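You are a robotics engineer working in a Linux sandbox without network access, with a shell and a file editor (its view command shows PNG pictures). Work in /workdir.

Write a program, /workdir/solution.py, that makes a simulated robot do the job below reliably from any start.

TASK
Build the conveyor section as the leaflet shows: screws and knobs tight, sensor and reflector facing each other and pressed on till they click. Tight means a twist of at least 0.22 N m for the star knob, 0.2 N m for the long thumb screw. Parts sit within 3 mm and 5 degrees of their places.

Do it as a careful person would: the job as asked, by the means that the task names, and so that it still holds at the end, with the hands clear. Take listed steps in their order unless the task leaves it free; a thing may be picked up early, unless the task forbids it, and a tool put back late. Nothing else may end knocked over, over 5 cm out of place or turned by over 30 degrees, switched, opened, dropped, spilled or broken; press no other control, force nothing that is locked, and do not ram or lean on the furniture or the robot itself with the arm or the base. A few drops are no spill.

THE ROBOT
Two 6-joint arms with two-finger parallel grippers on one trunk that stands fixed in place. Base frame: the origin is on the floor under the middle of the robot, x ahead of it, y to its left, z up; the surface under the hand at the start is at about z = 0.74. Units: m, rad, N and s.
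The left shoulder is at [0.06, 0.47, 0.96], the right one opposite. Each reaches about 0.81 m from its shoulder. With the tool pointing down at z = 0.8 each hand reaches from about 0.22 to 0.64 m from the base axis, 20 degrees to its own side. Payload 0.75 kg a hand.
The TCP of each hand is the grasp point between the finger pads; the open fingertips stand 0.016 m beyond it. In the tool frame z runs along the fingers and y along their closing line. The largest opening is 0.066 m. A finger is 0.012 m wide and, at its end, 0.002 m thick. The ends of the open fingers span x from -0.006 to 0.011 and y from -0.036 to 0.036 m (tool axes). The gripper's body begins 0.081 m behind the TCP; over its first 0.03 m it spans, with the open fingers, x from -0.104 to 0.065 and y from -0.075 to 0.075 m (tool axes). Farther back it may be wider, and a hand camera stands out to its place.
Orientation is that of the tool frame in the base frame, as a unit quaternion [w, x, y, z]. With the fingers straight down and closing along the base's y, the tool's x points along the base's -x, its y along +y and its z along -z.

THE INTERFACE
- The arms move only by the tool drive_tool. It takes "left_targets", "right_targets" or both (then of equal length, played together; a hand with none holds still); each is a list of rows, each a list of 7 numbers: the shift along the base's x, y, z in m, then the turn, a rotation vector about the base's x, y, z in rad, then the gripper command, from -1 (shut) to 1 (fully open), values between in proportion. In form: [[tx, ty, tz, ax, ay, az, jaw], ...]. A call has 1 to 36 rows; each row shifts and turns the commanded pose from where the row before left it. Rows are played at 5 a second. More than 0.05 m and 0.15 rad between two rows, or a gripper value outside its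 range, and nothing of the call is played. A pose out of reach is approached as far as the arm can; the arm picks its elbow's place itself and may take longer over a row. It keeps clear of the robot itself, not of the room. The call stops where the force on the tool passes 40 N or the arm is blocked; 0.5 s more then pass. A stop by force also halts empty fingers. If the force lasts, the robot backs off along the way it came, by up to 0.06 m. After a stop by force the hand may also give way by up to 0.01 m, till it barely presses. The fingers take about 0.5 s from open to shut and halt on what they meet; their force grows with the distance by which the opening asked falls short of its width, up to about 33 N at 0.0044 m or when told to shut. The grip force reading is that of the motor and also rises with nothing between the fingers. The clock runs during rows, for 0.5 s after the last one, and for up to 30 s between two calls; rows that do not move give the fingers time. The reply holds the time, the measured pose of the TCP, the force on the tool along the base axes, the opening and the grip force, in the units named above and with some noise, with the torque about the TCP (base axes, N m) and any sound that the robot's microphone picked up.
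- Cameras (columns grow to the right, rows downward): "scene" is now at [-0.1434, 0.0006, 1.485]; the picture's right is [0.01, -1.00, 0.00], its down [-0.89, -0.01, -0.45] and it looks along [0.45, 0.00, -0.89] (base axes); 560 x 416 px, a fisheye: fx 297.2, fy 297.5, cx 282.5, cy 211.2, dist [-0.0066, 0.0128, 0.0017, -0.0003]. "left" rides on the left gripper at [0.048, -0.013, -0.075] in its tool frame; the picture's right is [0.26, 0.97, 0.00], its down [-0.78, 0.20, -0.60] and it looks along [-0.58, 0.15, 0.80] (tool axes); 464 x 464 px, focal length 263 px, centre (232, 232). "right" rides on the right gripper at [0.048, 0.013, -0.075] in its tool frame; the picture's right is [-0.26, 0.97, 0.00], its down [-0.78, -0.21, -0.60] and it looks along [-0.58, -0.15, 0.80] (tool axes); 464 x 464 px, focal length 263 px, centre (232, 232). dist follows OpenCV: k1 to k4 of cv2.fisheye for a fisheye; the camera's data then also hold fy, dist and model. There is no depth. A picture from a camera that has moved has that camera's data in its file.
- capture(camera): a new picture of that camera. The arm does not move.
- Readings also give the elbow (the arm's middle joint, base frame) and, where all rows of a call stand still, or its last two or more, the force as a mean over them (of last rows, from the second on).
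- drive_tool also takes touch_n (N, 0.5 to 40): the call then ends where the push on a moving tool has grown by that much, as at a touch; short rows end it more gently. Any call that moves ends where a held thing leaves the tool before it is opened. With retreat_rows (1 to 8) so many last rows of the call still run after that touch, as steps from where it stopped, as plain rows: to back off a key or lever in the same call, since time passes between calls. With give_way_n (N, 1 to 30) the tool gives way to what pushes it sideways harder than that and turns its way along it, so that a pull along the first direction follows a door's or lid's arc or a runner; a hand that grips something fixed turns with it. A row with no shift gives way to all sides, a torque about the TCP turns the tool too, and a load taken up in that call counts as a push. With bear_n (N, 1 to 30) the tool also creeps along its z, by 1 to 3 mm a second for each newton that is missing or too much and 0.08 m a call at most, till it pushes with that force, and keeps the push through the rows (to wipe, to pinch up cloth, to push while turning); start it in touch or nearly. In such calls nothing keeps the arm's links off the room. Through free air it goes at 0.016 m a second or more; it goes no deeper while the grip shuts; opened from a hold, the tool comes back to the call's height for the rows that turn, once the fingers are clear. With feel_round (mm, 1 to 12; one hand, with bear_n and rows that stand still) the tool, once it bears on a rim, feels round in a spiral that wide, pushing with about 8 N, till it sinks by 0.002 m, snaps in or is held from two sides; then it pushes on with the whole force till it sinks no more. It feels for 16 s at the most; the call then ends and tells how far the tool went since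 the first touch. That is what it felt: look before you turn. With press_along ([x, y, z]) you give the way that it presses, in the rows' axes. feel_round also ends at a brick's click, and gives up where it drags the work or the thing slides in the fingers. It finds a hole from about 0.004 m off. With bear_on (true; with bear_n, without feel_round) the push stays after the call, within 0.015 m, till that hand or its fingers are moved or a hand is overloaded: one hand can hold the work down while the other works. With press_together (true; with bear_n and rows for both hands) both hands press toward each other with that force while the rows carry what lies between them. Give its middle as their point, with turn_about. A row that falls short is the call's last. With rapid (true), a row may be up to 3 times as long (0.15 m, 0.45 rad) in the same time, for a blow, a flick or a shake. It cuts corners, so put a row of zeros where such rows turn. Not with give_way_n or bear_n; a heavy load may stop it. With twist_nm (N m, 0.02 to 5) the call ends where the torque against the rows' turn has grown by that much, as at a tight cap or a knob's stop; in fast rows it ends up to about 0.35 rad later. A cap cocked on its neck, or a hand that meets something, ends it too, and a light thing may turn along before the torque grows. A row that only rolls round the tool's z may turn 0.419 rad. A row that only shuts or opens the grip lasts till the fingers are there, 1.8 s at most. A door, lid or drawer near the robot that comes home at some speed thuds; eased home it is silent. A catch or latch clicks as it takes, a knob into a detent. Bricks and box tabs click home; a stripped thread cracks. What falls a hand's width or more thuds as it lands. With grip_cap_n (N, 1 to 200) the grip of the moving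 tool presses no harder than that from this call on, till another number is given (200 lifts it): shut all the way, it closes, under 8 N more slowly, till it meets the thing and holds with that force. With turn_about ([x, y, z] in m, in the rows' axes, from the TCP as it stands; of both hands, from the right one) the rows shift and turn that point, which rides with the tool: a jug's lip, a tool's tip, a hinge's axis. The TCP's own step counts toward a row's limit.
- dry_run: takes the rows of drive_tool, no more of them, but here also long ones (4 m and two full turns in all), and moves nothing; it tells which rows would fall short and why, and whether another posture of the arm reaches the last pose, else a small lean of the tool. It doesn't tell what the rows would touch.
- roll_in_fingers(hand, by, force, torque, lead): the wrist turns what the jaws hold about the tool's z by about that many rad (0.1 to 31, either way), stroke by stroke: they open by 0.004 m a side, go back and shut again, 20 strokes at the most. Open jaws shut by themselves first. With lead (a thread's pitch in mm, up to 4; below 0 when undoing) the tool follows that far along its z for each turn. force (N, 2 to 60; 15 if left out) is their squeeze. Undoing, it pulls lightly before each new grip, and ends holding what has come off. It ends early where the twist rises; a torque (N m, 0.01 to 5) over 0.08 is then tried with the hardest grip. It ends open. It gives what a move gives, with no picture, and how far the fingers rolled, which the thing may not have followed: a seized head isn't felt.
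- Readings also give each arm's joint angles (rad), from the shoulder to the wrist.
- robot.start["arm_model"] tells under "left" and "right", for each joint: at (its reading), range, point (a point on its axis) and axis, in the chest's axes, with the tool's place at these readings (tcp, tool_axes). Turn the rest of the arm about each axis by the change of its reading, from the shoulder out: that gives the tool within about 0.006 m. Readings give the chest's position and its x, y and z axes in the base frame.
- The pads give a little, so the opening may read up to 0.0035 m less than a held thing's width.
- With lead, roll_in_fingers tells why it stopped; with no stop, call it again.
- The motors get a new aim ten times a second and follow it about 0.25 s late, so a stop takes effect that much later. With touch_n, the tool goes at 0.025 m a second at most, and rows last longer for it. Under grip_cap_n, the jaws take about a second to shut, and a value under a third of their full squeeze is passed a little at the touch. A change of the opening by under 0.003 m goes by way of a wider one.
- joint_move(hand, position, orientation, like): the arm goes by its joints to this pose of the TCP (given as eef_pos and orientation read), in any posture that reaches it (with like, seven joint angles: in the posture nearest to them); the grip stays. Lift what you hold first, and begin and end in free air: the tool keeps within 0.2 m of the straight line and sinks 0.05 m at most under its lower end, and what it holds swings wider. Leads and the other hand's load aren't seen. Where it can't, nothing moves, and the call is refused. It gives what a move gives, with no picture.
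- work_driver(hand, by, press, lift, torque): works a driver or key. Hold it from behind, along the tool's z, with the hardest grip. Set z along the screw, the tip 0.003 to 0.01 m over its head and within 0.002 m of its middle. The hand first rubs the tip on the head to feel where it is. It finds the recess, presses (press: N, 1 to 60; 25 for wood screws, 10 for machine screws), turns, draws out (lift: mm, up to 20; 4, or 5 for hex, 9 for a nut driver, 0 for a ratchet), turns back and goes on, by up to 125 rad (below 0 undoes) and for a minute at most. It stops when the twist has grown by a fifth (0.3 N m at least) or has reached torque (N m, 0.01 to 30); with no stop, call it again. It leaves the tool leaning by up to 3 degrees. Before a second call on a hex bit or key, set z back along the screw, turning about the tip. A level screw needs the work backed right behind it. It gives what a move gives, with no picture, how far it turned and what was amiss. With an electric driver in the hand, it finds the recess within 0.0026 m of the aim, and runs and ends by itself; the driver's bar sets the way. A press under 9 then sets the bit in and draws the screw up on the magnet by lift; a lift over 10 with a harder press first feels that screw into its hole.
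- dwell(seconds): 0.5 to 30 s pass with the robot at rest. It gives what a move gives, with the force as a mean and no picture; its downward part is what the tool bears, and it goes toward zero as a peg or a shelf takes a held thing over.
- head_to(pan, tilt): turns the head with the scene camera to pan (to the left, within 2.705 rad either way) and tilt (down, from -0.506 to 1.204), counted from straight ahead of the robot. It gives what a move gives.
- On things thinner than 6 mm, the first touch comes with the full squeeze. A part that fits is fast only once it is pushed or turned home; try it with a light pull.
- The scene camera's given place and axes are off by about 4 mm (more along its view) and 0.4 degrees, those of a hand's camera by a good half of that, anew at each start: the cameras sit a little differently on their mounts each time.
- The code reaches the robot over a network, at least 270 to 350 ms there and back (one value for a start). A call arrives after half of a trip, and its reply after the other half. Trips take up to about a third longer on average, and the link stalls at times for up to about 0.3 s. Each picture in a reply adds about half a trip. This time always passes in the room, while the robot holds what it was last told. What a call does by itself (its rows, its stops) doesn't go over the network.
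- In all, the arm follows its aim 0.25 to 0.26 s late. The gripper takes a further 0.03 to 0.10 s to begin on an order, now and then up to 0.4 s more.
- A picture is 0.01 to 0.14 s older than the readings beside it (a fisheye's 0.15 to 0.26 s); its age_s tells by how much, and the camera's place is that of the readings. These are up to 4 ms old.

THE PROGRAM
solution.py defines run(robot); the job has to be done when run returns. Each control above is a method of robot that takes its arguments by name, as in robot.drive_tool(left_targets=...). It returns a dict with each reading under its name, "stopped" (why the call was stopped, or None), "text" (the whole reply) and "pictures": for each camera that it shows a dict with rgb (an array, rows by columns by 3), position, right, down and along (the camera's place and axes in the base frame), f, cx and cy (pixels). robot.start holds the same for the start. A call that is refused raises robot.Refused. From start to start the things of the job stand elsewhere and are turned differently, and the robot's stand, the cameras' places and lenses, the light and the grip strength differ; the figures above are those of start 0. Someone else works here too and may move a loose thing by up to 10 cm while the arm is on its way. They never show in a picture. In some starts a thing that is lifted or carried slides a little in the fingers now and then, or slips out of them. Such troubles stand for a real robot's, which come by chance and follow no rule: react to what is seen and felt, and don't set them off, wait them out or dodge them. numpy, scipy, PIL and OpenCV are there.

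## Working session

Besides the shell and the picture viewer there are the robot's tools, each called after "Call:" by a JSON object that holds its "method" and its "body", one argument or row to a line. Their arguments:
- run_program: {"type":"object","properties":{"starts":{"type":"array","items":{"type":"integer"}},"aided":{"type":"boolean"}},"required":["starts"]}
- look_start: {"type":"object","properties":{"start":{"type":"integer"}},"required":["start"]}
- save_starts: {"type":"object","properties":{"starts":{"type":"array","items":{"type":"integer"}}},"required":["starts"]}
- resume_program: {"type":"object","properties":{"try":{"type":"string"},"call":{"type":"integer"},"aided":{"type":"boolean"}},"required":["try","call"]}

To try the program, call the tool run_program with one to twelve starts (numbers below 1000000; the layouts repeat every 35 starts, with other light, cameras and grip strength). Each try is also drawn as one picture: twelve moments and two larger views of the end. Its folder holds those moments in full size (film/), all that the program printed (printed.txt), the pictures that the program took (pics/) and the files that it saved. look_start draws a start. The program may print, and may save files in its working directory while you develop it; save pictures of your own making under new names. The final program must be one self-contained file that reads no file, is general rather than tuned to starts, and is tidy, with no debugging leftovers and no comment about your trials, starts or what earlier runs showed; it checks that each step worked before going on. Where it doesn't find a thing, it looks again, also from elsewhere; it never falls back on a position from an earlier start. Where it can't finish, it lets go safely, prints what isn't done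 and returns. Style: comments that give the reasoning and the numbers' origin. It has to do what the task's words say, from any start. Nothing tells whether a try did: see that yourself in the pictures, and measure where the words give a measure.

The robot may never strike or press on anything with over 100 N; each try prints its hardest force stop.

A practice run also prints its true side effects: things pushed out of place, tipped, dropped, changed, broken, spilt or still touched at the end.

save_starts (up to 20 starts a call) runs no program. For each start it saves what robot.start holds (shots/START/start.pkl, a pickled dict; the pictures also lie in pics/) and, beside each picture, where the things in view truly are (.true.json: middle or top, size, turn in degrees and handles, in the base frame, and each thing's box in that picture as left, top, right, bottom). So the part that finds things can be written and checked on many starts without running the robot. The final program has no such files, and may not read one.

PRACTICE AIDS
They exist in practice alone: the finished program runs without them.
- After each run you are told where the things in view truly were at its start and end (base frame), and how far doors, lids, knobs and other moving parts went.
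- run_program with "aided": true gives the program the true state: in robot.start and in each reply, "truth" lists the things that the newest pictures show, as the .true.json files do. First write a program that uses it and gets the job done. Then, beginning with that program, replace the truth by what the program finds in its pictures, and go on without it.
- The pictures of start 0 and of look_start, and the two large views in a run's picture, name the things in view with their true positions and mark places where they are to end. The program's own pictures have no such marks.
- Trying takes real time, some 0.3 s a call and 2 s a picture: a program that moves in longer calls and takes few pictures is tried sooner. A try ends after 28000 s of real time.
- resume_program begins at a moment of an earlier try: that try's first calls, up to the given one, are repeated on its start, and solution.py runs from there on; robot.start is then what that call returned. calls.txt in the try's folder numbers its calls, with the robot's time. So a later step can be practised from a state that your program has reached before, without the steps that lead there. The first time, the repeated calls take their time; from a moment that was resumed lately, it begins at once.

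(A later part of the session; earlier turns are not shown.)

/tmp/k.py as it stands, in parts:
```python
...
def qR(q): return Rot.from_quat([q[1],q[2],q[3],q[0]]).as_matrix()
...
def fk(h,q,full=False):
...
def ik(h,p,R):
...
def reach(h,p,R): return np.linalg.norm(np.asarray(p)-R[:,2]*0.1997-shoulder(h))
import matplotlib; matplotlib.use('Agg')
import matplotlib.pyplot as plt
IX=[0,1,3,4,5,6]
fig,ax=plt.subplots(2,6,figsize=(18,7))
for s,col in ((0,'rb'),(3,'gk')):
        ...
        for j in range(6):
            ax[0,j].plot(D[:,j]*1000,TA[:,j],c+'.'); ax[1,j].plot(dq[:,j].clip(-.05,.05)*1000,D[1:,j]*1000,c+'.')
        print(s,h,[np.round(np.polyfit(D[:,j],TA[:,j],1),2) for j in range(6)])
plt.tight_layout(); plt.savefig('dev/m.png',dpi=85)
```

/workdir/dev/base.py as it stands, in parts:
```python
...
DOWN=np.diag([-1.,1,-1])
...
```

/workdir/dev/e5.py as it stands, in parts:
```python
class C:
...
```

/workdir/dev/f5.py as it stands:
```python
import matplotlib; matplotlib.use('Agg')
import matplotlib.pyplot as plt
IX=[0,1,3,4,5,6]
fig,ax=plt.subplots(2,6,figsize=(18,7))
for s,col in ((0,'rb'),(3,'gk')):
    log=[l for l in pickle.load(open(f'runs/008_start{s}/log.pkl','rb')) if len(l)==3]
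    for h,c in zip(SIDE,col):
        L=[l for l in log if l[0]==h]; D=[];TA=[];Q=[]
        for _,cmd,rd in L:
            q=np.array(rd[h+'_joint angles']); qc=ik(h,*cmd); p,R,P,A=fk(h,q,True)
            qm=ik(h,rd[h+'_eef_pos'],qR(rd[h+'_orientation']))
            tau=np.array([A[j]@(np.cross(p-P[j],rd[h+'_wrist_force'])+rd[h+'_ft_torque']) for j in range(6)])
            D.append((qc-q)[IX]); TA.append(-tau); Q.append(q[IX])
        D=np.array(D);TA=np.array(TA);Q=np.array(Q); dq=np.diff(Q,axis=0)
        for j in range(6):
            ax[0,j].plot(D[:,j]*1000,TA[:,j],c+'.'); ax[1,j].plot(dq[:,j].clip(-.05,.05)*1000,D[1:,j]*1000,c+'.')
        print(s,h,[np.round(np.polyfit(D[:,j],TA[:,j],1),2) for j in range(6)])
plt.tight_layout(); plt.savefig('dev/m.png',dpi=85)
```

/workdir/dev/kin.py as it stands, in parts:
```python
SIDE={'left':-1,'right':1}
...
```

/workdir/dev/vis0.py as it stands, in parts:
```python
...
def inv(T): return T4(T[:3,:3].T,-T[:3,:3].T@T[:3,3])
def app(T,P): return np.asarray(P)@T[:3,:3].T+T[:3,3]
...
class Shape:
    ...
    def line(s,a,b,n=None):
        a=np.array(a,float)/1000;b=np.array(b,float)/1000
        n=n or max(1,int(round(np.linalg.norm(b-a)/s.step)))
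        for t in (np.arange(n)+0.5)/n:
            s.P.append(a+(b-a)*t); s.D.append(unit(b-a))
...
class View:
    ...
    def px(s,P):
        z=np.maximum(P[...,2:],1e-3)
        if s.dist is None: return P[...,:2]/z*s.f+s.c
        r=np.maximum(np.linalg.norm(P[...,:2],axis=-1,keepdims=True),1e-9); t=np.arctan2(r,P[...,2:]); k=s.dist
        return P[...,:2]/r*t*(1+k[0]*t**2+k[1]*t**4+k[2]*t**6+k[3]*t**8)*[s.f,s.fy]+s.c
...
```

View /workdir/dev/m.png

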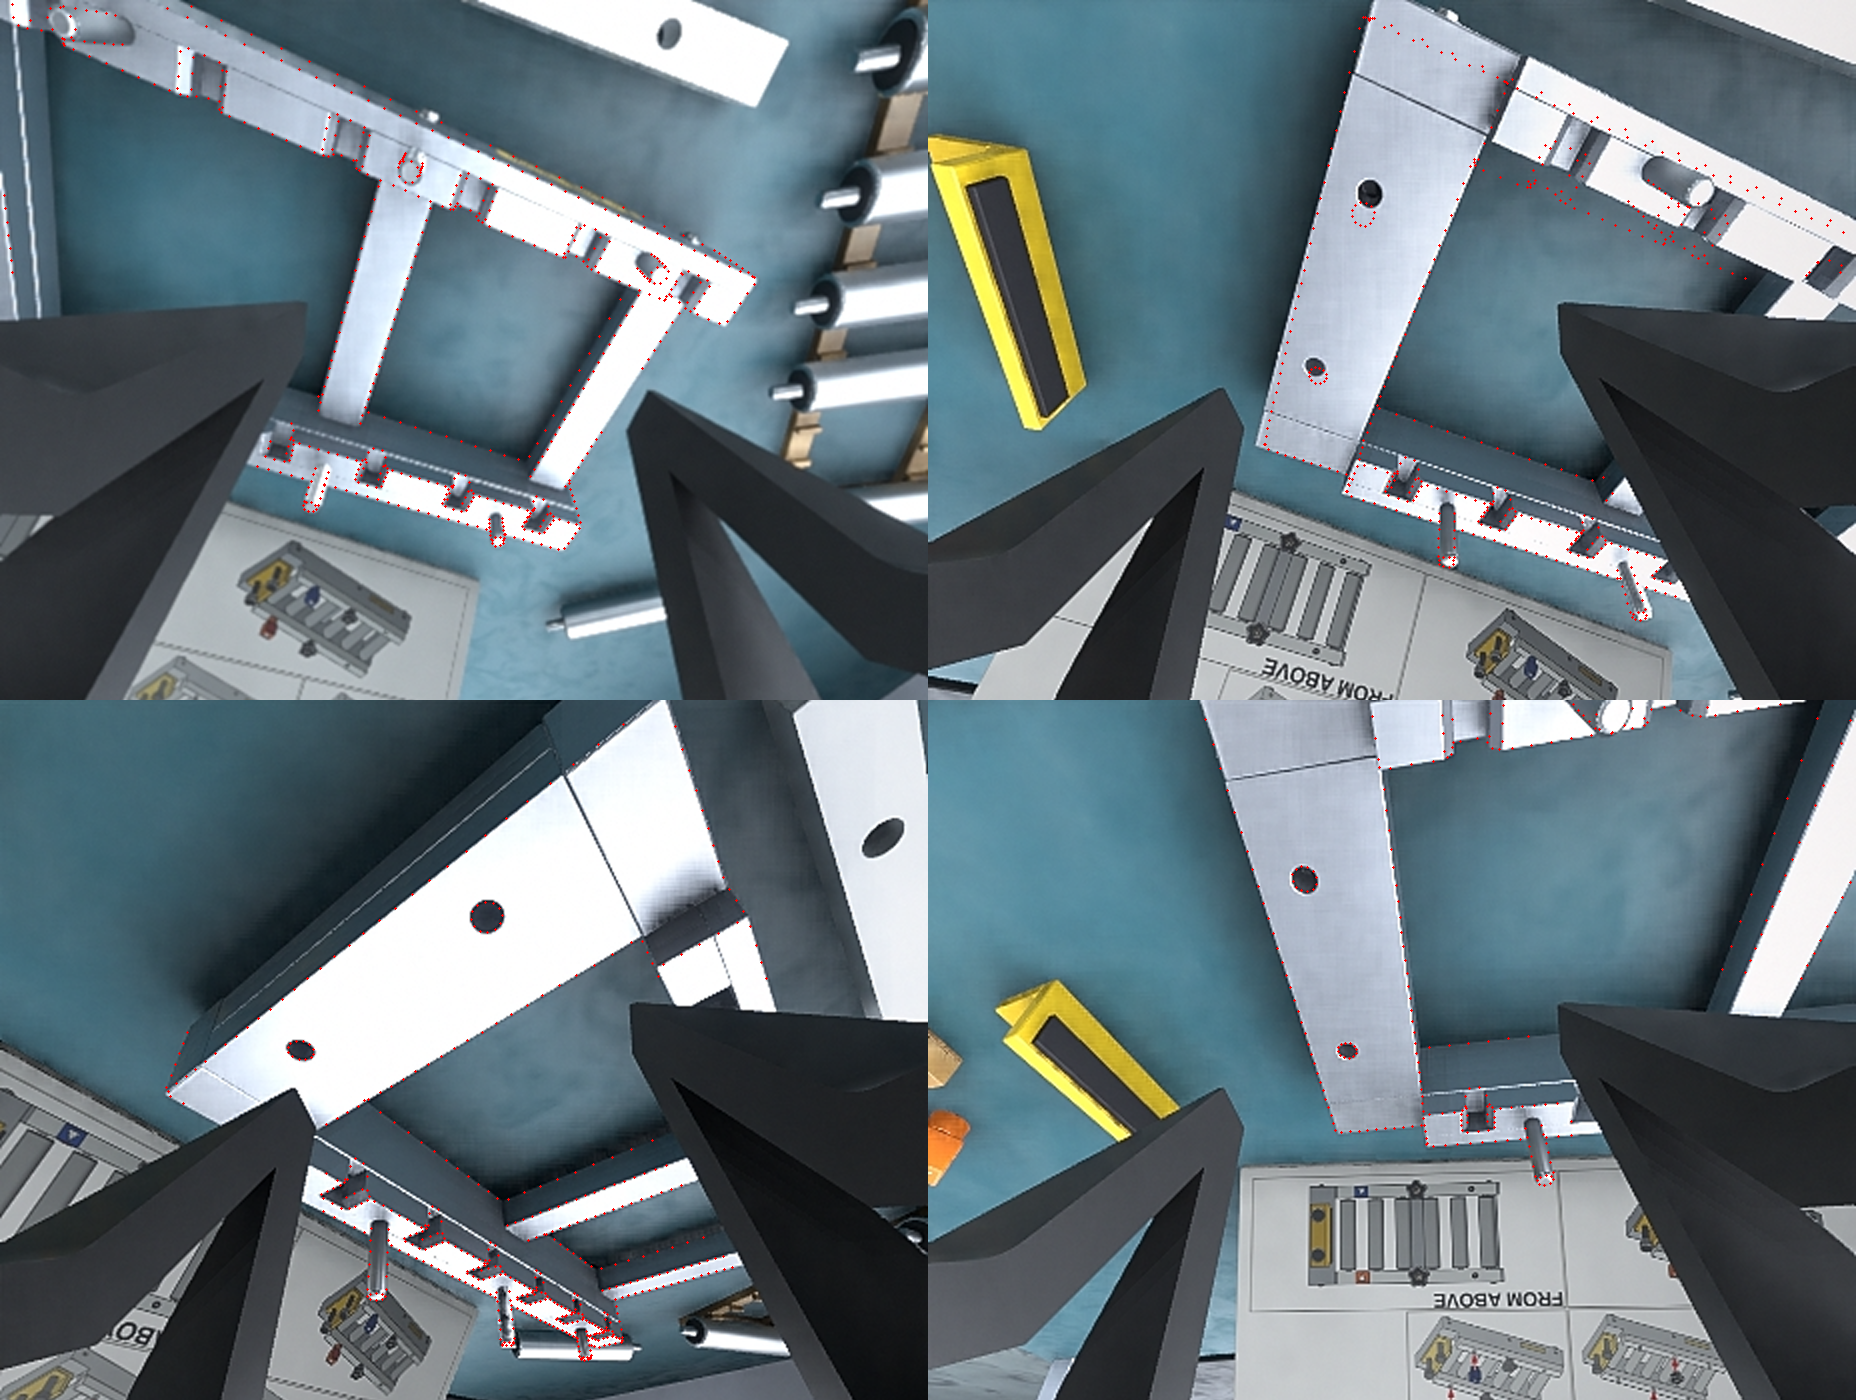

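```bash
cd /workdir; cat > dev/plot.py <<'E'
def panel(series,title='',W=280,H=240,line=False):
    im=np.full((H,W,3),255,np.uint8); X=np.concatenate([s[0] for s in series]); Y=np.concatenate([s[1] for s in series])
    x0,x1,y0,y1=X.min(),X.max()+1e-9,Y.min(),Y.max()+1e-9
    f=lambda x,y:(int(8+(x-x0)/(x1-x0)*(W-16)),int(H-14-(y-y0)/(y1-y0)*(H-34)))
    cv2.line(im,f(x0,0),f(x1,0),(200,200,200)); cv2.line(im,f(0,y0),f(0,y1),(200,200,200))
    for (xs,ys),c in zip(series,[(0,0,255),(255,0,0),(0,160,0),(0,0,0),(200,0,200),(0,160,200)]*5):
        for x,y in zip(xs,ys): cv2.circle(im,f(x,y),2,c,-1)
        if line: cv2.polylines(im,[np.array([f(x,y) for x,y in zip(xs,ys)])],False,c)
    cv2.putText(im,'%s y %.3g..%.3g'%(title,y0,y1),(2,12),0,0.42,(0,0,0)); cv2.putText(im,'x %.3g..%.3g'%(x0,x1),(2,H-2),0,0.42,(0,0,0)); cv2.rectangle(im,(0,0),(W-1,H-1),0)
    return im
E
python3 - <<'E'
s=open('dev/f5.py').read()
s=s.replace("import matplotlib; matplotlib.use('Agg')\nimport matplotlib.pyplot as plt\n","").replace("fig,ax=plt.subplots(2,6,figsize=(18,7))","ax=[[[] for j in range(6)] for i in range(2)]")
s=s.replace("ax[0,j].plot(D[:,j]*1000,TA[:,j],c+'.'); ax[1,j].plot(dq[:,j].clip(-.05,.05)*1000,D[1:,j]*1000,c+'.')","ax[0][j].append((D[:,j]*1000,TA[:,j])); ax[1][j].append((dq[:,j].clip(-.05,.05)*1000,D[1:,j]*1000))")
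s=s.replace("plt.tight_layout(); plt.savefig('dev/m.png',dpi=85)","cv2.imwrite('dev/m.png',np.vstack([np.hstack([panel(a) for a in r]) for r in ax]))")
open('dev/f5.py','w').write(s)
E
cat dev/base.py dev/kin.py dev/plot.py dev/f5.py > /tmp/k.py; python3 /tmp/k.py | cut -c1-250
```

```text
0 left [array([22.44, -0.15]), array([25.71, -0.31]), array([93.45,  1.27]), array([2.01, 0.02]), array([-18.67,   0.11]), array([ 2.98, -0.02])]
0 right [array([ 9.41, -0.09]), array([11.99, -0.22]), array([51.35,  0.75]), array([2.97, 0.02]), array([-31.19,  -0.13]), array([ 1.16, -0.01])]
3 left [array([22.28, -0.03]), array([21.98, -0.17]), array([59.31,  0.89]), array([6.28, 0.  ]), array([-16.75,   0.13]), array([ 3.41, -0.02])]
3 right [array([-4.84,  0.03]), array([ 4.04, -0.12]), array([41.26,  0.47]), array([4.54, 0.06]), array([15.03,  0.19]), array([ 1.55, -0.02])]
```

View /workdir/dev/m.png

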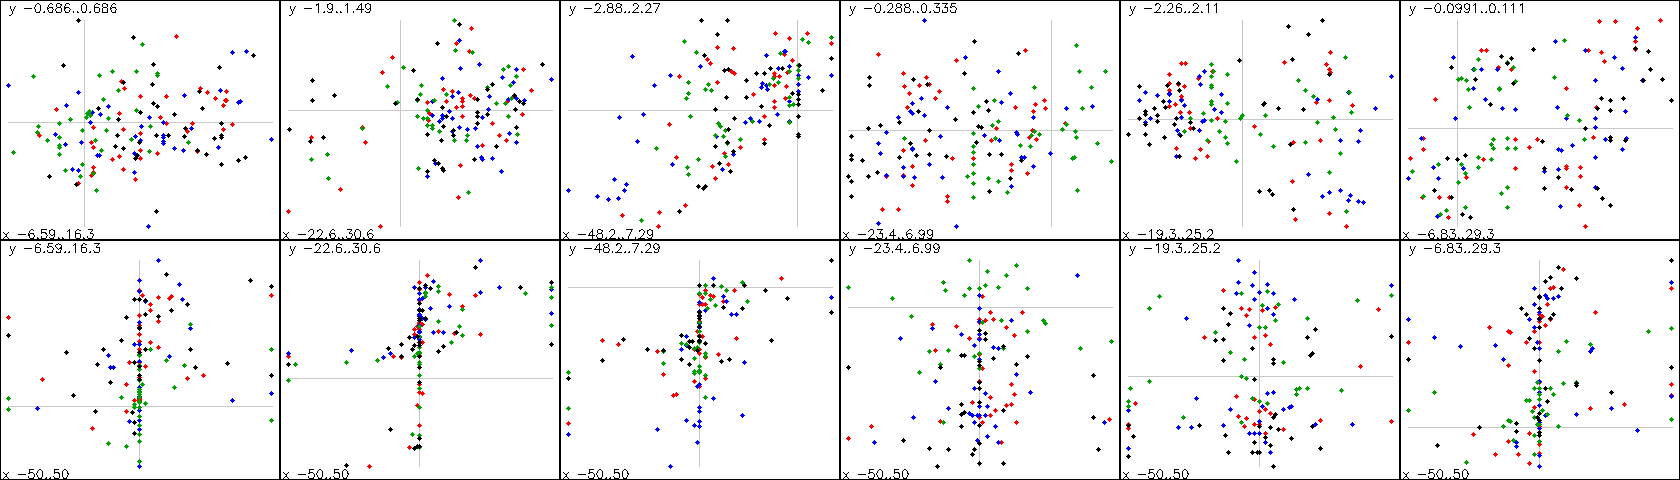

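```bash
cd /workdir; cat > dev/f6.py <<'E'
IX=[0,1,3,4,5,6]
np.set_printoptions(precision=1)
log=[l for l in pickle.load(open(f'runs/008_start0/log.pkl','rb')) if len(l)==3]
h='left'; qp=None
for _,cmd,rd in [l for l in log if l[0]==h][:38]:
    q=np.array(rd[h+'_joint angles']); qc=ik(h,*cmd); p,R,P,A=fk(h,q,True)
    tau=np.array([A[j]@(np.cross(p-P[j],rd[h+'_wrist_force'])+rd[h+'_ft_torque']) for j in range(6)])
    if qp is not None: print('dc',np.round((qc-qcp)[IX]*1000).astype(int),'dq',np.round((q-qp)[IX]*1000).astype(int),'e',np.round((qc-q)[IX]*1000).astype(int),'tau',np.round(-tau*100).astype(int))
    qp=q;qcp=qc
E
cat dev/base.py dev/kin.py dev/f6.py > /tmp/k.py; python3 /tmp/k.py | tr -s ' '
```

```text
dc [0 0 0 0 0 0] dq [ 0 -2 1 0 0 0] e [ 1 13 -3 -12 -12 8] tau [-29 15 141 -20 77 -1]
dc [0 0 0 0 0 0] dq [ 0 0 2 4 0 -2] e [ 1 13 -5 -16 -12 10] tau [-17 6 93 -11 61 -2]
dc [0 0 0 0 0 0] dq [-4 0 0 1 0 -5] e [ 5 13 -5 -17 -12 15] tau [-7 -9 24 -6 28 -4]
dc [0 0 0 0 0 0] dq [ 0 0 0 -3 -2 0] e [ 5 13 -5 -14 -10 15] tau [18 7 62 14 42 4]
dc [0 0 0 0 0 0] dq [0 0 0 2 0 0] e [ 5 13 -5 -16 -10 15] tau [-24 19 85 -17 49 -6]
dc [0 0 0 0 0 0] dq [ 0 -1 0 3 2 -2] e [ 5 14 -5 -19 -12 17] tau [-18 -31 7 -14 28 -4]
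dc [ 155 122 10 0 -132 155] dq [ 148 111 9 -2 -134 148] e [ 12 25 -4 -17 -11 24] tau [21 68 85 17 16 9]
dc [-15 -29 2 -78 51 -26] dq [ -5 -10 0 -76 50 -19] e [ 2 6 -2 -19 -10 17] tau [-24 -16 94 -24 69 -10]
dc [ 10 17 -5 15 -7 -19] dq [ 0 0 0 10 -8 -12] e [ 13 23 -7 -14 -9 11] tau [ -1 23 -14 -3 -19 -1]
dc [ 2 6 -2 12 -5 8] dq [ 4 3 0 12 -9 0] e [ 11 27 -9 -14 -4 19] tau [20 32 40 16 1 -1]
dc [ 6 6 2 15 2 1] dq [ 7 11 0 13 3 0] e [ 9 22 -7 -13 -6 20] tau [ -1 14 -72 12 -47 8]
dc [-43 13 -45 -46 -47 -14] dq [-37 16 -37 -41 -47 -11] e [ 3 19 -14 -18 -6 17] tau [ -22 -21 -135 -24 -79 -8]
dc [ 16 -13 26 50 -2 -12] dq [ 7 0 13 49 0 -12] e [ 12 6 -1 -17 -7 17] tau [ 11 -5 126 7 88 -5]
dc [11 -4 -3 7 0 13] dq [11 -7 1 6 -2 5] e [ 12 9 -5 -15 -5 25] tau [ -4 35 192 14 102 10]
dc [ 1 5 6 3 3 12] dq [1 0 4 8 9 9] e [ 12 14 -2 -20 -11 28] tau [15 25 61 23 32 11]
dc [ -2 -16 36 4 25 -5] dq [ 0 -7 31 0 23 4] e [ 10 5 2 -16 -10 19] tau [ 23 13 194 11 118 2]
dc [-1 10 0 7 -4 22] dq [ 0 0 5 4 -5 21] e [ 9 15 -2 -13 -9 20] tau [-5 20 30 10 15 7]
dc [-14 -6 3 5 -8 0] dq [-5 -2 2 1 -6 1] e [ -1 11 -1 -9 -11 19] tau [-40 5 126 -8 73 11]
dc [ 25 31 -32 -23 7 9] dq [ 12 21 -16 -15 4 4] e [ 12 21 -17 -17 -8 24] tau [ 15 -50 -170 13 -83 8]
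dc [ 3 -1 -1 6 3 0] dq [4 0 0 0 2 3] e [ 11 20 -18 -11 -7 22] tau [ 17 -42 -141 21 -64 11]
dc [-13 5 5 12 -57 -2] dq [ -2 0 -1 12 -53 2] e [ 1 25 -12 -11 -11 18] tau [-35 -7 -92 -8 -61 8]
dc [ 408 713 -1259 11 567 405] dq [ 405 721 -1234 2 538 415] e [ 3 17 -37 -2 18 7] tau [ -4 -57 -263 6 -226 6]
dc [-24 2 -1 -18 42 49] dq [-18 7 -9 -18 45 51] e [ -2 12 -29 -2 15 6] tau [ 9 -91 -255 -2 -199 6]
dc [ 13 -15 -9 11 -27 -20] dq [ 4 1 -14 13 -21 -12] e [ 7 -4 -24 -4 8 -3] tau [ 18 -190 -236 7 -131 -7]
dc [-6 -4 5 7 12 -8] dq [ 0 -1 -2 5 6 -4] e [ 1 -7 -17 -2 15 -6] tau [-13 -53 70 -3 99 -3]
dc [ 3 5 0 0 -7 -6] dq [ 0 0 0 0 -7 -8] e [ 3 -2 -17 -2 15 -5] tau [ 23 87 157 8 106 -1]
dc [-3 16 6 -5 -4 0] dq [ 0 0 7 0 -4 -4] e [ 1 14 -18 -7 15 -1] tau [ -3 135 117 -3 40 -7]
dc [ 6 1 -5 -2 -10 -2] dq [ 0 1 2 -4 -14 0] e [ 6 14 -25 -5 19 -3] tau [-20 97 86 -12 29 3]
dc [ 1 11 -15 2 -8 4] dq [ 0 13 -10 0 2 0] e [ 7 12 -29 -2 9 1] tau [ 0 -143 -288 0 -212 -5]
dc [ 6 -1 2 5 -1 -1] dq [ 7 1 0 4 -5 0] e [ 7 9 -27 -1 13 0] tau [ 4 14 -35 7 -45 5]
dc [ 21 25 27 -11 -29 -22] dq [ 24 23 14 -9 -28 -17] e [ 3 11 -14 -3 13 -5] tau [-31 110 99 -13 35 -7]
dc [ 5 -15 1 10 3 0] dq [ 0 0 1 10 1 0] e [ 8 -4 -13 -3 14 -5] tau [ 58 63 156 24 118 -2]
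dc [-1 -4 -4 -2 7 6] dq [ 2 0 2 0 6 -2] e [ 4 -8 -19 -5 15 3] tau [-37 -28 128 -10 141 -3]
dc [ -1 -34 -27 -19 25 -30] dq [ 0 -19 -31 -17 38 -25] e [ 3 -23 -15 -6 2 -1] tau [ 28 -167 -108 1 -15 -9]
dc [18 1 2 22 9 37] dq [18 -4 0 16 4 32] e [ 3 -18 -13 -1 7 4] tau [ 6 -44 92 9 121 8]
dc [ -7 6 -14 3 0 18] dq [ 0 0 -2 1 -2 19] e [ -4 -12 -25 2 9 3] tau [ -8 -130 -116 2 -49 8]
dc [-578 -853 1286 -5 -407 -574] dq [-592 -871 1253 14 -388 -586] e [ 10 6 7 -17 -10 15] tau [-19 -25 167 -14 118 -4]
```

```bash
cd /workdir; cat > dev/e6.py <<'E'
def quat(R): q=Rot.from_matrix(R).as_quat(); return [float(q[3]),*map(float,q[:3])]
def run(robot):
    log=[]; cmd={}
    def step(Q,tail=1,jaw=1,tag=''):
        kw={}
        for h in SIDE:
            p,R=fk(h,Q[h]); p0,R0=fk(h,cmd[h]); d=p-p0; w=Rot.from_matrix(R@R0.T).as_rotvec()
            kw[h]=(d,w)
        n=max(1,*[int(np.ceil(max(np.linalg.norm(d)/0.04,np.linalg.norm(w)/0.13))) for d,w in kw.values()])
        o=robot.drive_tool(**{h+'_targets':[[*map(float,d/n),*map(float,w/n),jaw]]*n+[[0]*6+[jaw]]*tail for h,(d,w) in kw.items()})
        cmd.update({h:Q[h].copy() for h in SIDE}); log.append((tag,dict(cmd),o))
        if o['stopped']: print(o['stopped'])
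    for h in SIDE:
        p=[0.33,-0.40*SIDE[h],0.95]; o=robot.joint_move(hand=h,position=p,orientation=quat(DOWN)); cmd[h]=ik(h,p,DOWN)
    print(o['text'][:200])
    for i in range(3): step(cmd,tail=2,tag='still')
    for j in (0.5,0,-0.5,1): step(cmd,tail=2,jaw=j,tag='jaw')
    for k,(x,y,z) in enumerate([(0.33,0.40,0.88),(0.42,0.22,0.88),(0.42,0.03,0.88)]):
        Q0={h:ik(h,[x if k<2 or h=='left' else 0.5,(y if k<2 or h=='left' else 0.12)*-SIDE[h]+(0.07 if k==2 and h=='left' else 0)+(-0.03 if k==2 and h=='right' else 0),z],DOWN) for h in SIDE}
        step(Q0,tail=2,tag='go')
        for a in [6,12,18,24,30,24,18,12,6,0,-6,-12,-18,-24,-30,-24,-18,-12,-6,0,6,12]:
            step({h:Q0[h]+a*1e-3*np.array([0.5,1,0,-0.8,0.5,0.5,0.5]) for h in SIDE},tag='loop%d'%k)
    pickle.dump(log,open('log.pkl','wb'))
E
cat dev/base.py dev/kin.py dev/e6.py > solution.py
```

```text
(no output)
```

Call:
{"method": "run_program", "body": {
  "starts": [5,10]
}}

```text
start 5: the program ran to its end; ended at 101 s after 78 calls; force stops 0; side effects: none; picture: runs/009_start5/film.png
truly, at the start (base frame, m): conveyor frame middle [0.518, -0.087, 0.785], turned -98.0 degrees; short steel roller middle [0.43, 0.209, 0.762], turned -67.0 degrees; short steel roller middle [0.476, 0.229, 0.762], turned -67.0 degrees; short steel roller middle [0.522, 0.248, 0.762], turned -67.0 degrees; short steel roller middle [0.568, 0.268, 0.762], turned -67.0 degrees; short steel roller middle [0.614, 0.287, 0.762], turned -67.0 degrees; short steel roller middle [0.66, 0.307, 0.762], turned -67.0 degrees; guide rail middle [0.299, -0.095, 0.751], turned -86.0 degrees; guide rail middle [0.354, -0.016, 0.751], turned -88.0 degrees; end stop middle [0.595, -0.467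, 0.762], turned 52.0 degrees; star knob middle [0.34, -0.521, 0.752], turned 130.0 degrees; star knob middle [0.462, -0.571, 0.752], turned -63.0 degrees; long thumb screw middle [0.343, -0.296, 0.749], turned 46.0 degrees; long thumb screw middle [0.557, -0.315, 0.75], turned 71.0 degrees; light sensor middle [0.304, -0.403, 0.76], turned 49.0 degrees; reflector middle [0.356, -0.193, 0.76], turned -69.0 degrees
truly, at the end (base frame, m): conveyor frame middle [0.518, -0.087, 0.785], turned -98.0 degrees; short steel roller middle [0.43, 0.209, 0.762], turned -67.0 degrees; short steel roller middle [0.476, 0.229, 0.762], turned -67.0 degrees; short steel roller middle [0.522, 0.248, 0.762], turned -67.0 degrees; short steel roller middle [0.568, 0.268, 0.762], turned -67.0 degrees; short steel roller middle [0.614, 0.287, 0.762], turned -67.0 degrees; short steel roller middle [0.66, 0.307, 0.762], turned -67.0 degrees; guide rail middle [0.299, -0.095, 0.751], turned -86.0 degrees; guide rail middle [0.354, -0.016, 0.751], turned -88.0 degrees; end stop middle [0.595, -0.467, 0.762], turned 52.0 degrees; star knob middle [0.34, -0.521, 0.752], turned 130.0 degrees; star knob middle [0.462, -0.571, 0.752], turned -63.0 degrees; long thumb screw middle [0.343, -0.296, 0.749], turned 46.0 degrees; long thumb screw middle [0.557, -0.315, 0.75], turned 71.0 degrees; light sensor middle [0.304, -0.403, 0.76], turned 49.0 degrees; reflector middle [0.356, -0.193, 0.76], turned -69.0 degrees
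t: 3.9
left_eef_pos: [0.3283, 0.3991, 0.9447]
left_orientation: [-0.009, 0.001, 1.0, 0.001]
left_wrist_force: [4.6, -2.0, 0.2]
left_ft_torque: [0.03, 0.05, 0.07]
left_gripper_width: 0.0661
left_finger

start 10: the program ran to its end; ended at 103 s after 78 calls; force stops 0; side effects: none; picture: runs/009_start10/film.png
truly, at the start (base frame, m): conveyor frame middle [0.551, -0.052, 0.785], turned -88.0 degrees; short steel roller middle [0.348, 0.302, 0.762], turned -94.0 degrees; short steel roller middle [0.398, 0.299, 0.762], turned -94.0 degrees; short steel roller middle [0.448, 0.295, 0.762], turned -94.0 degrees; short steel roller middle [0.497, 0.292, 0.762], turned -94.0 degrees; short steel roller middle [0.547, 0.288, 0.762], turned -94.0 degrees; short steel roller middle [0.597, 0.284, 0.762], turned -94.0 degrees; guide rail middle [0.319, 0.001, 0.751], turned 92.0 degrees; guide rail middle [0.39, -0.034, 0.751], turned -90.0 degrees; end stop middle [0.535, -0.324, 0.762], turned -79.0 degrees; star knob middle [0.415, -0.271, 0.752], turned -143.0 degrees; star knob middle [0.728, -0.292, 0.752], turned -63.0 degrees; long thumb screw middle [0.299, -0.353, 0.747], turned 111.0 degrees; long thumb screw middle [0.684, -0.494, 0.75], turned -149.0 degrees; light sensor middle [0.332, -0.273, 0.76], turned -80.0 degrees; reflector middle [0.381, -0.364, 0.76], turned -135.0 degrees
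truly, at the end (base frame, m): conveyor frame middle [0.551, -0.052, 0.785], turned -88.0 degrees; short steel roller middle [0.348, 0.302, 0.762], turned -94.0 degrees; short steel roller middle [0.398, 0.299, 0.762], turned -94.0 degrees; short steel roller middle [0.448, 0.295, 0.762], turned -94.0 degrees; short steel roller middle [0.497, 0.292, 0.762], turned -94.0 degrees; short steel roller middle [0.547, 0.288, 0.762], turned -94.0 degrees; short steel roller middle [0.597, 0.284, 0.762], turned -94.0 degrees; guide rail middle [0.319, 0.001, 0.751], turned 92.0 degrees; guide rail middle [0.39, -0.034, 0.751], turned -90.0 degrees; end stop middle [0.535, -0.324, 0.762], turned -79.0 degrees; star knob middle [0.415, -0.271, 0.752], turned -143.0 degrees; star knob middle [0.728, -0.292, 0.752], turned -63.0 degrees; long thumb screw middle [0.299, -0.353, 0.747], turned 111.0 degrees; long thumb screw middle [0.684, -0.494, 0.75], turned -149.0 degrees; light sensor middle [0.332, -0.273, 0.76], turned -80.0 degrees; reflector middle [0.381, -0.364, 0.76], turned -135.0 degrees
t: 4.0
left_eef_pos: [0.3283, 0.3991, 0.9448]
left_orientation: [-0.009, 0.003, 1.0, 0.003]
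left_wrist_force: [4.1, -1.6, 0.5]
left_ft_torque: [0.06, 0.05, 0.05]
left_gripper_width: 0.0662
left_finger
```

```bash
cd /workdir; cat >> dev/kin.py <<'E'
IX=[0,1,3,4,5,6]
def jac(h,q):
    p,R,P,A=fk(h,q,True); return p,R,np.vstack([np.cross(A,p-P).T,A.T])
def qread(h,rd):
    q=np.array(rd[h+'_joint angles'],float); p,R,J=jac(h,q)
    r=np.r_[(np.array(rd[h+'_eef_pos'])-p)/5e-5,Rot.from_matrix(qR(rd[h+'_orientation'])@R.T).as_rotvec()/6e-4,np.zeros(6)]
    A=np.vstack([J[:3]/5e-5,J[3:]/6e-4,np.eye(6)/4e-4]); q[IX]+=np.linalg.lstsq(A,r,rcond=None)[0]; return q
E
cat > dev/f7.py <<'E'
ax=[[[] for j in range(6)] for i in range(3)]
for s in (5,10):
    log=pickle.load(open(f'runs/009_start{s}/log.pkl','rb'))
    for h in SIDE:
        if s==5:
          for t,c,o in log[:7]: print(h,t,np.round((c[h]-qread(h,o))[IX]*1000,1))
        for k in range(3):
            L=[l for l in log if l[0]=='loop%d'%k]; C=np.array([l[1][h][IX] for l in L])*1000; Q=np.array([qread(h,l[2])[IX] for l in L])*1000
            for j in range(6): ax[k][j].append((C[:,j]-C[9,j],C[:,j]-Q[:,j]))
cv2.imwrite('dev/m.png',np.vstack([np.hstack([panel(a,line=True) for a in r]) for r in ax]))
E
cat dev/base.py dev/kin.py dev/plot.py dev/f7.py > /tmp/k.py; python3 /tmp/k.py
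```

```text
left still [ -3.3 -14.2  -5.1  -1.5   0.6   0.2]
left still [ -2.9 -13.8  -5.6  -1.6   0.7   0.4]
left still [ -2.7 -13.8  -5.9  -1.5   0.7   0.4]
left jaw [ -3.6 -13.4  -6.1   1.5   0.2   0.4]
left jaw [ -2.8 -13.3  -6.1  -1.6   0.3   2.4]
left jaw [ -3.2 -13.6  -6.2   2.3   0.1   2.4]
left jaw [ -3.  -13.3  -6.5  -0.4   0.2   2.2]
right still [ -4.1 -13.9  -5.1   0.4   2.2  -1.6]
right still [ -4.2 -13.6  -5.8   0.3   2.3  -1.6]
right still [ -4.1 -13.4  -6.1   0.4   2.2  -1.6]
right jaw [ -3.3 -13.5  -6.    0.2  -2.4  -1.3]
right jaw [ -2.7 -13.6  -5.4   0.3   0.5   0.2]
right jaw [ -2.2 -13.3  -6.1   3.6  -1.4   0.6]
right jaw [ -2.2 -12.5  -7.7  -1.1   4.2   2.5]
```

View /workdir/dev/m.png

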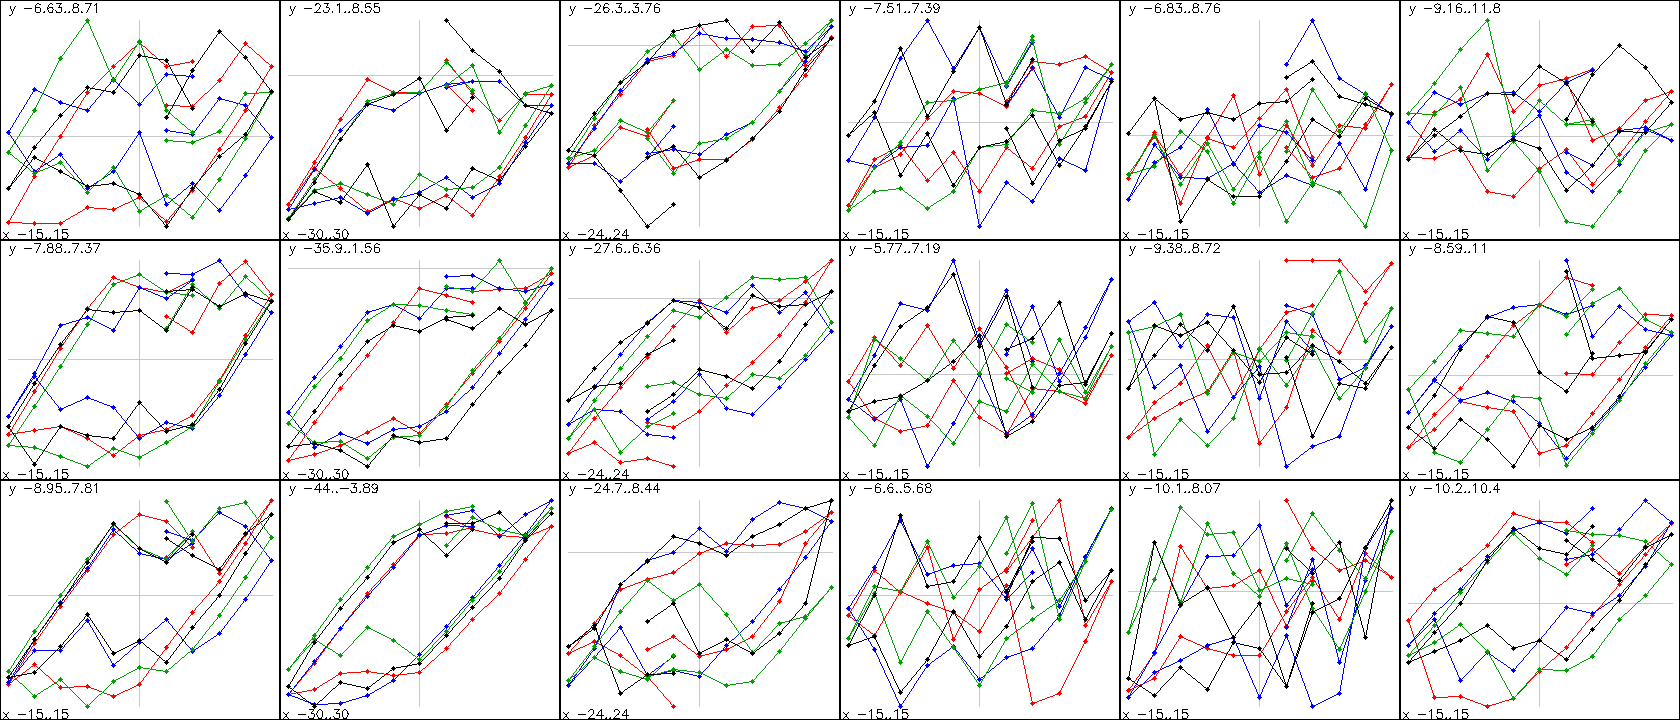

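```bash
cd /workdir; cat > dev/f8.py <<'E'
ims=[]
for s in range(35):
    st=pickle.load(open(f'shots/{s}/start.pkl','rb')); v=View(st['pictures']['scene'])
    X,Y=np.meshgrid(np.arange(0.88,0.16,-0.0045),np.arange(0.88,-0.8,-0.0045),indexing='ij')
    x=v.px(app(inv(v.T),np.stack([X,Y,X*0+0.74],-1))).astype(np.float32)
    im=cv2.remap(v.rgb[...,::-1],x,None,cv2.INTER_LINEAR); im=np.clip(im*1.25,0,255).astype(np.uint8)
    for y in (0.47,-0.47): cv2.circle(im,(int((0.88-y)/0.0045),int((0.88-0.06)/0.0045)),int(0.585/0.0045),(0,0,255),1)
    for xx in (0.25,0.3): cv2.line(im,(0,int((0.88-xx)/0.0045)),(12,int((0.88-xx)/0.0045)),(0,255,255),1)
    cv2.putText(im,str(s),(3,14),0,0.5,(0,255,255),1); ims.append(im)
cv2.imwrite('dev/m.png',np.vstack([np.hstack(ims[i:i+5]) for i in range(0,35,5)]))
E
cat dev/base.py dev/kin.py dev/vis0.py dev/f8.py > /tmp/k.py; python3 /tmp/k.py
```

```text
(no output)
```

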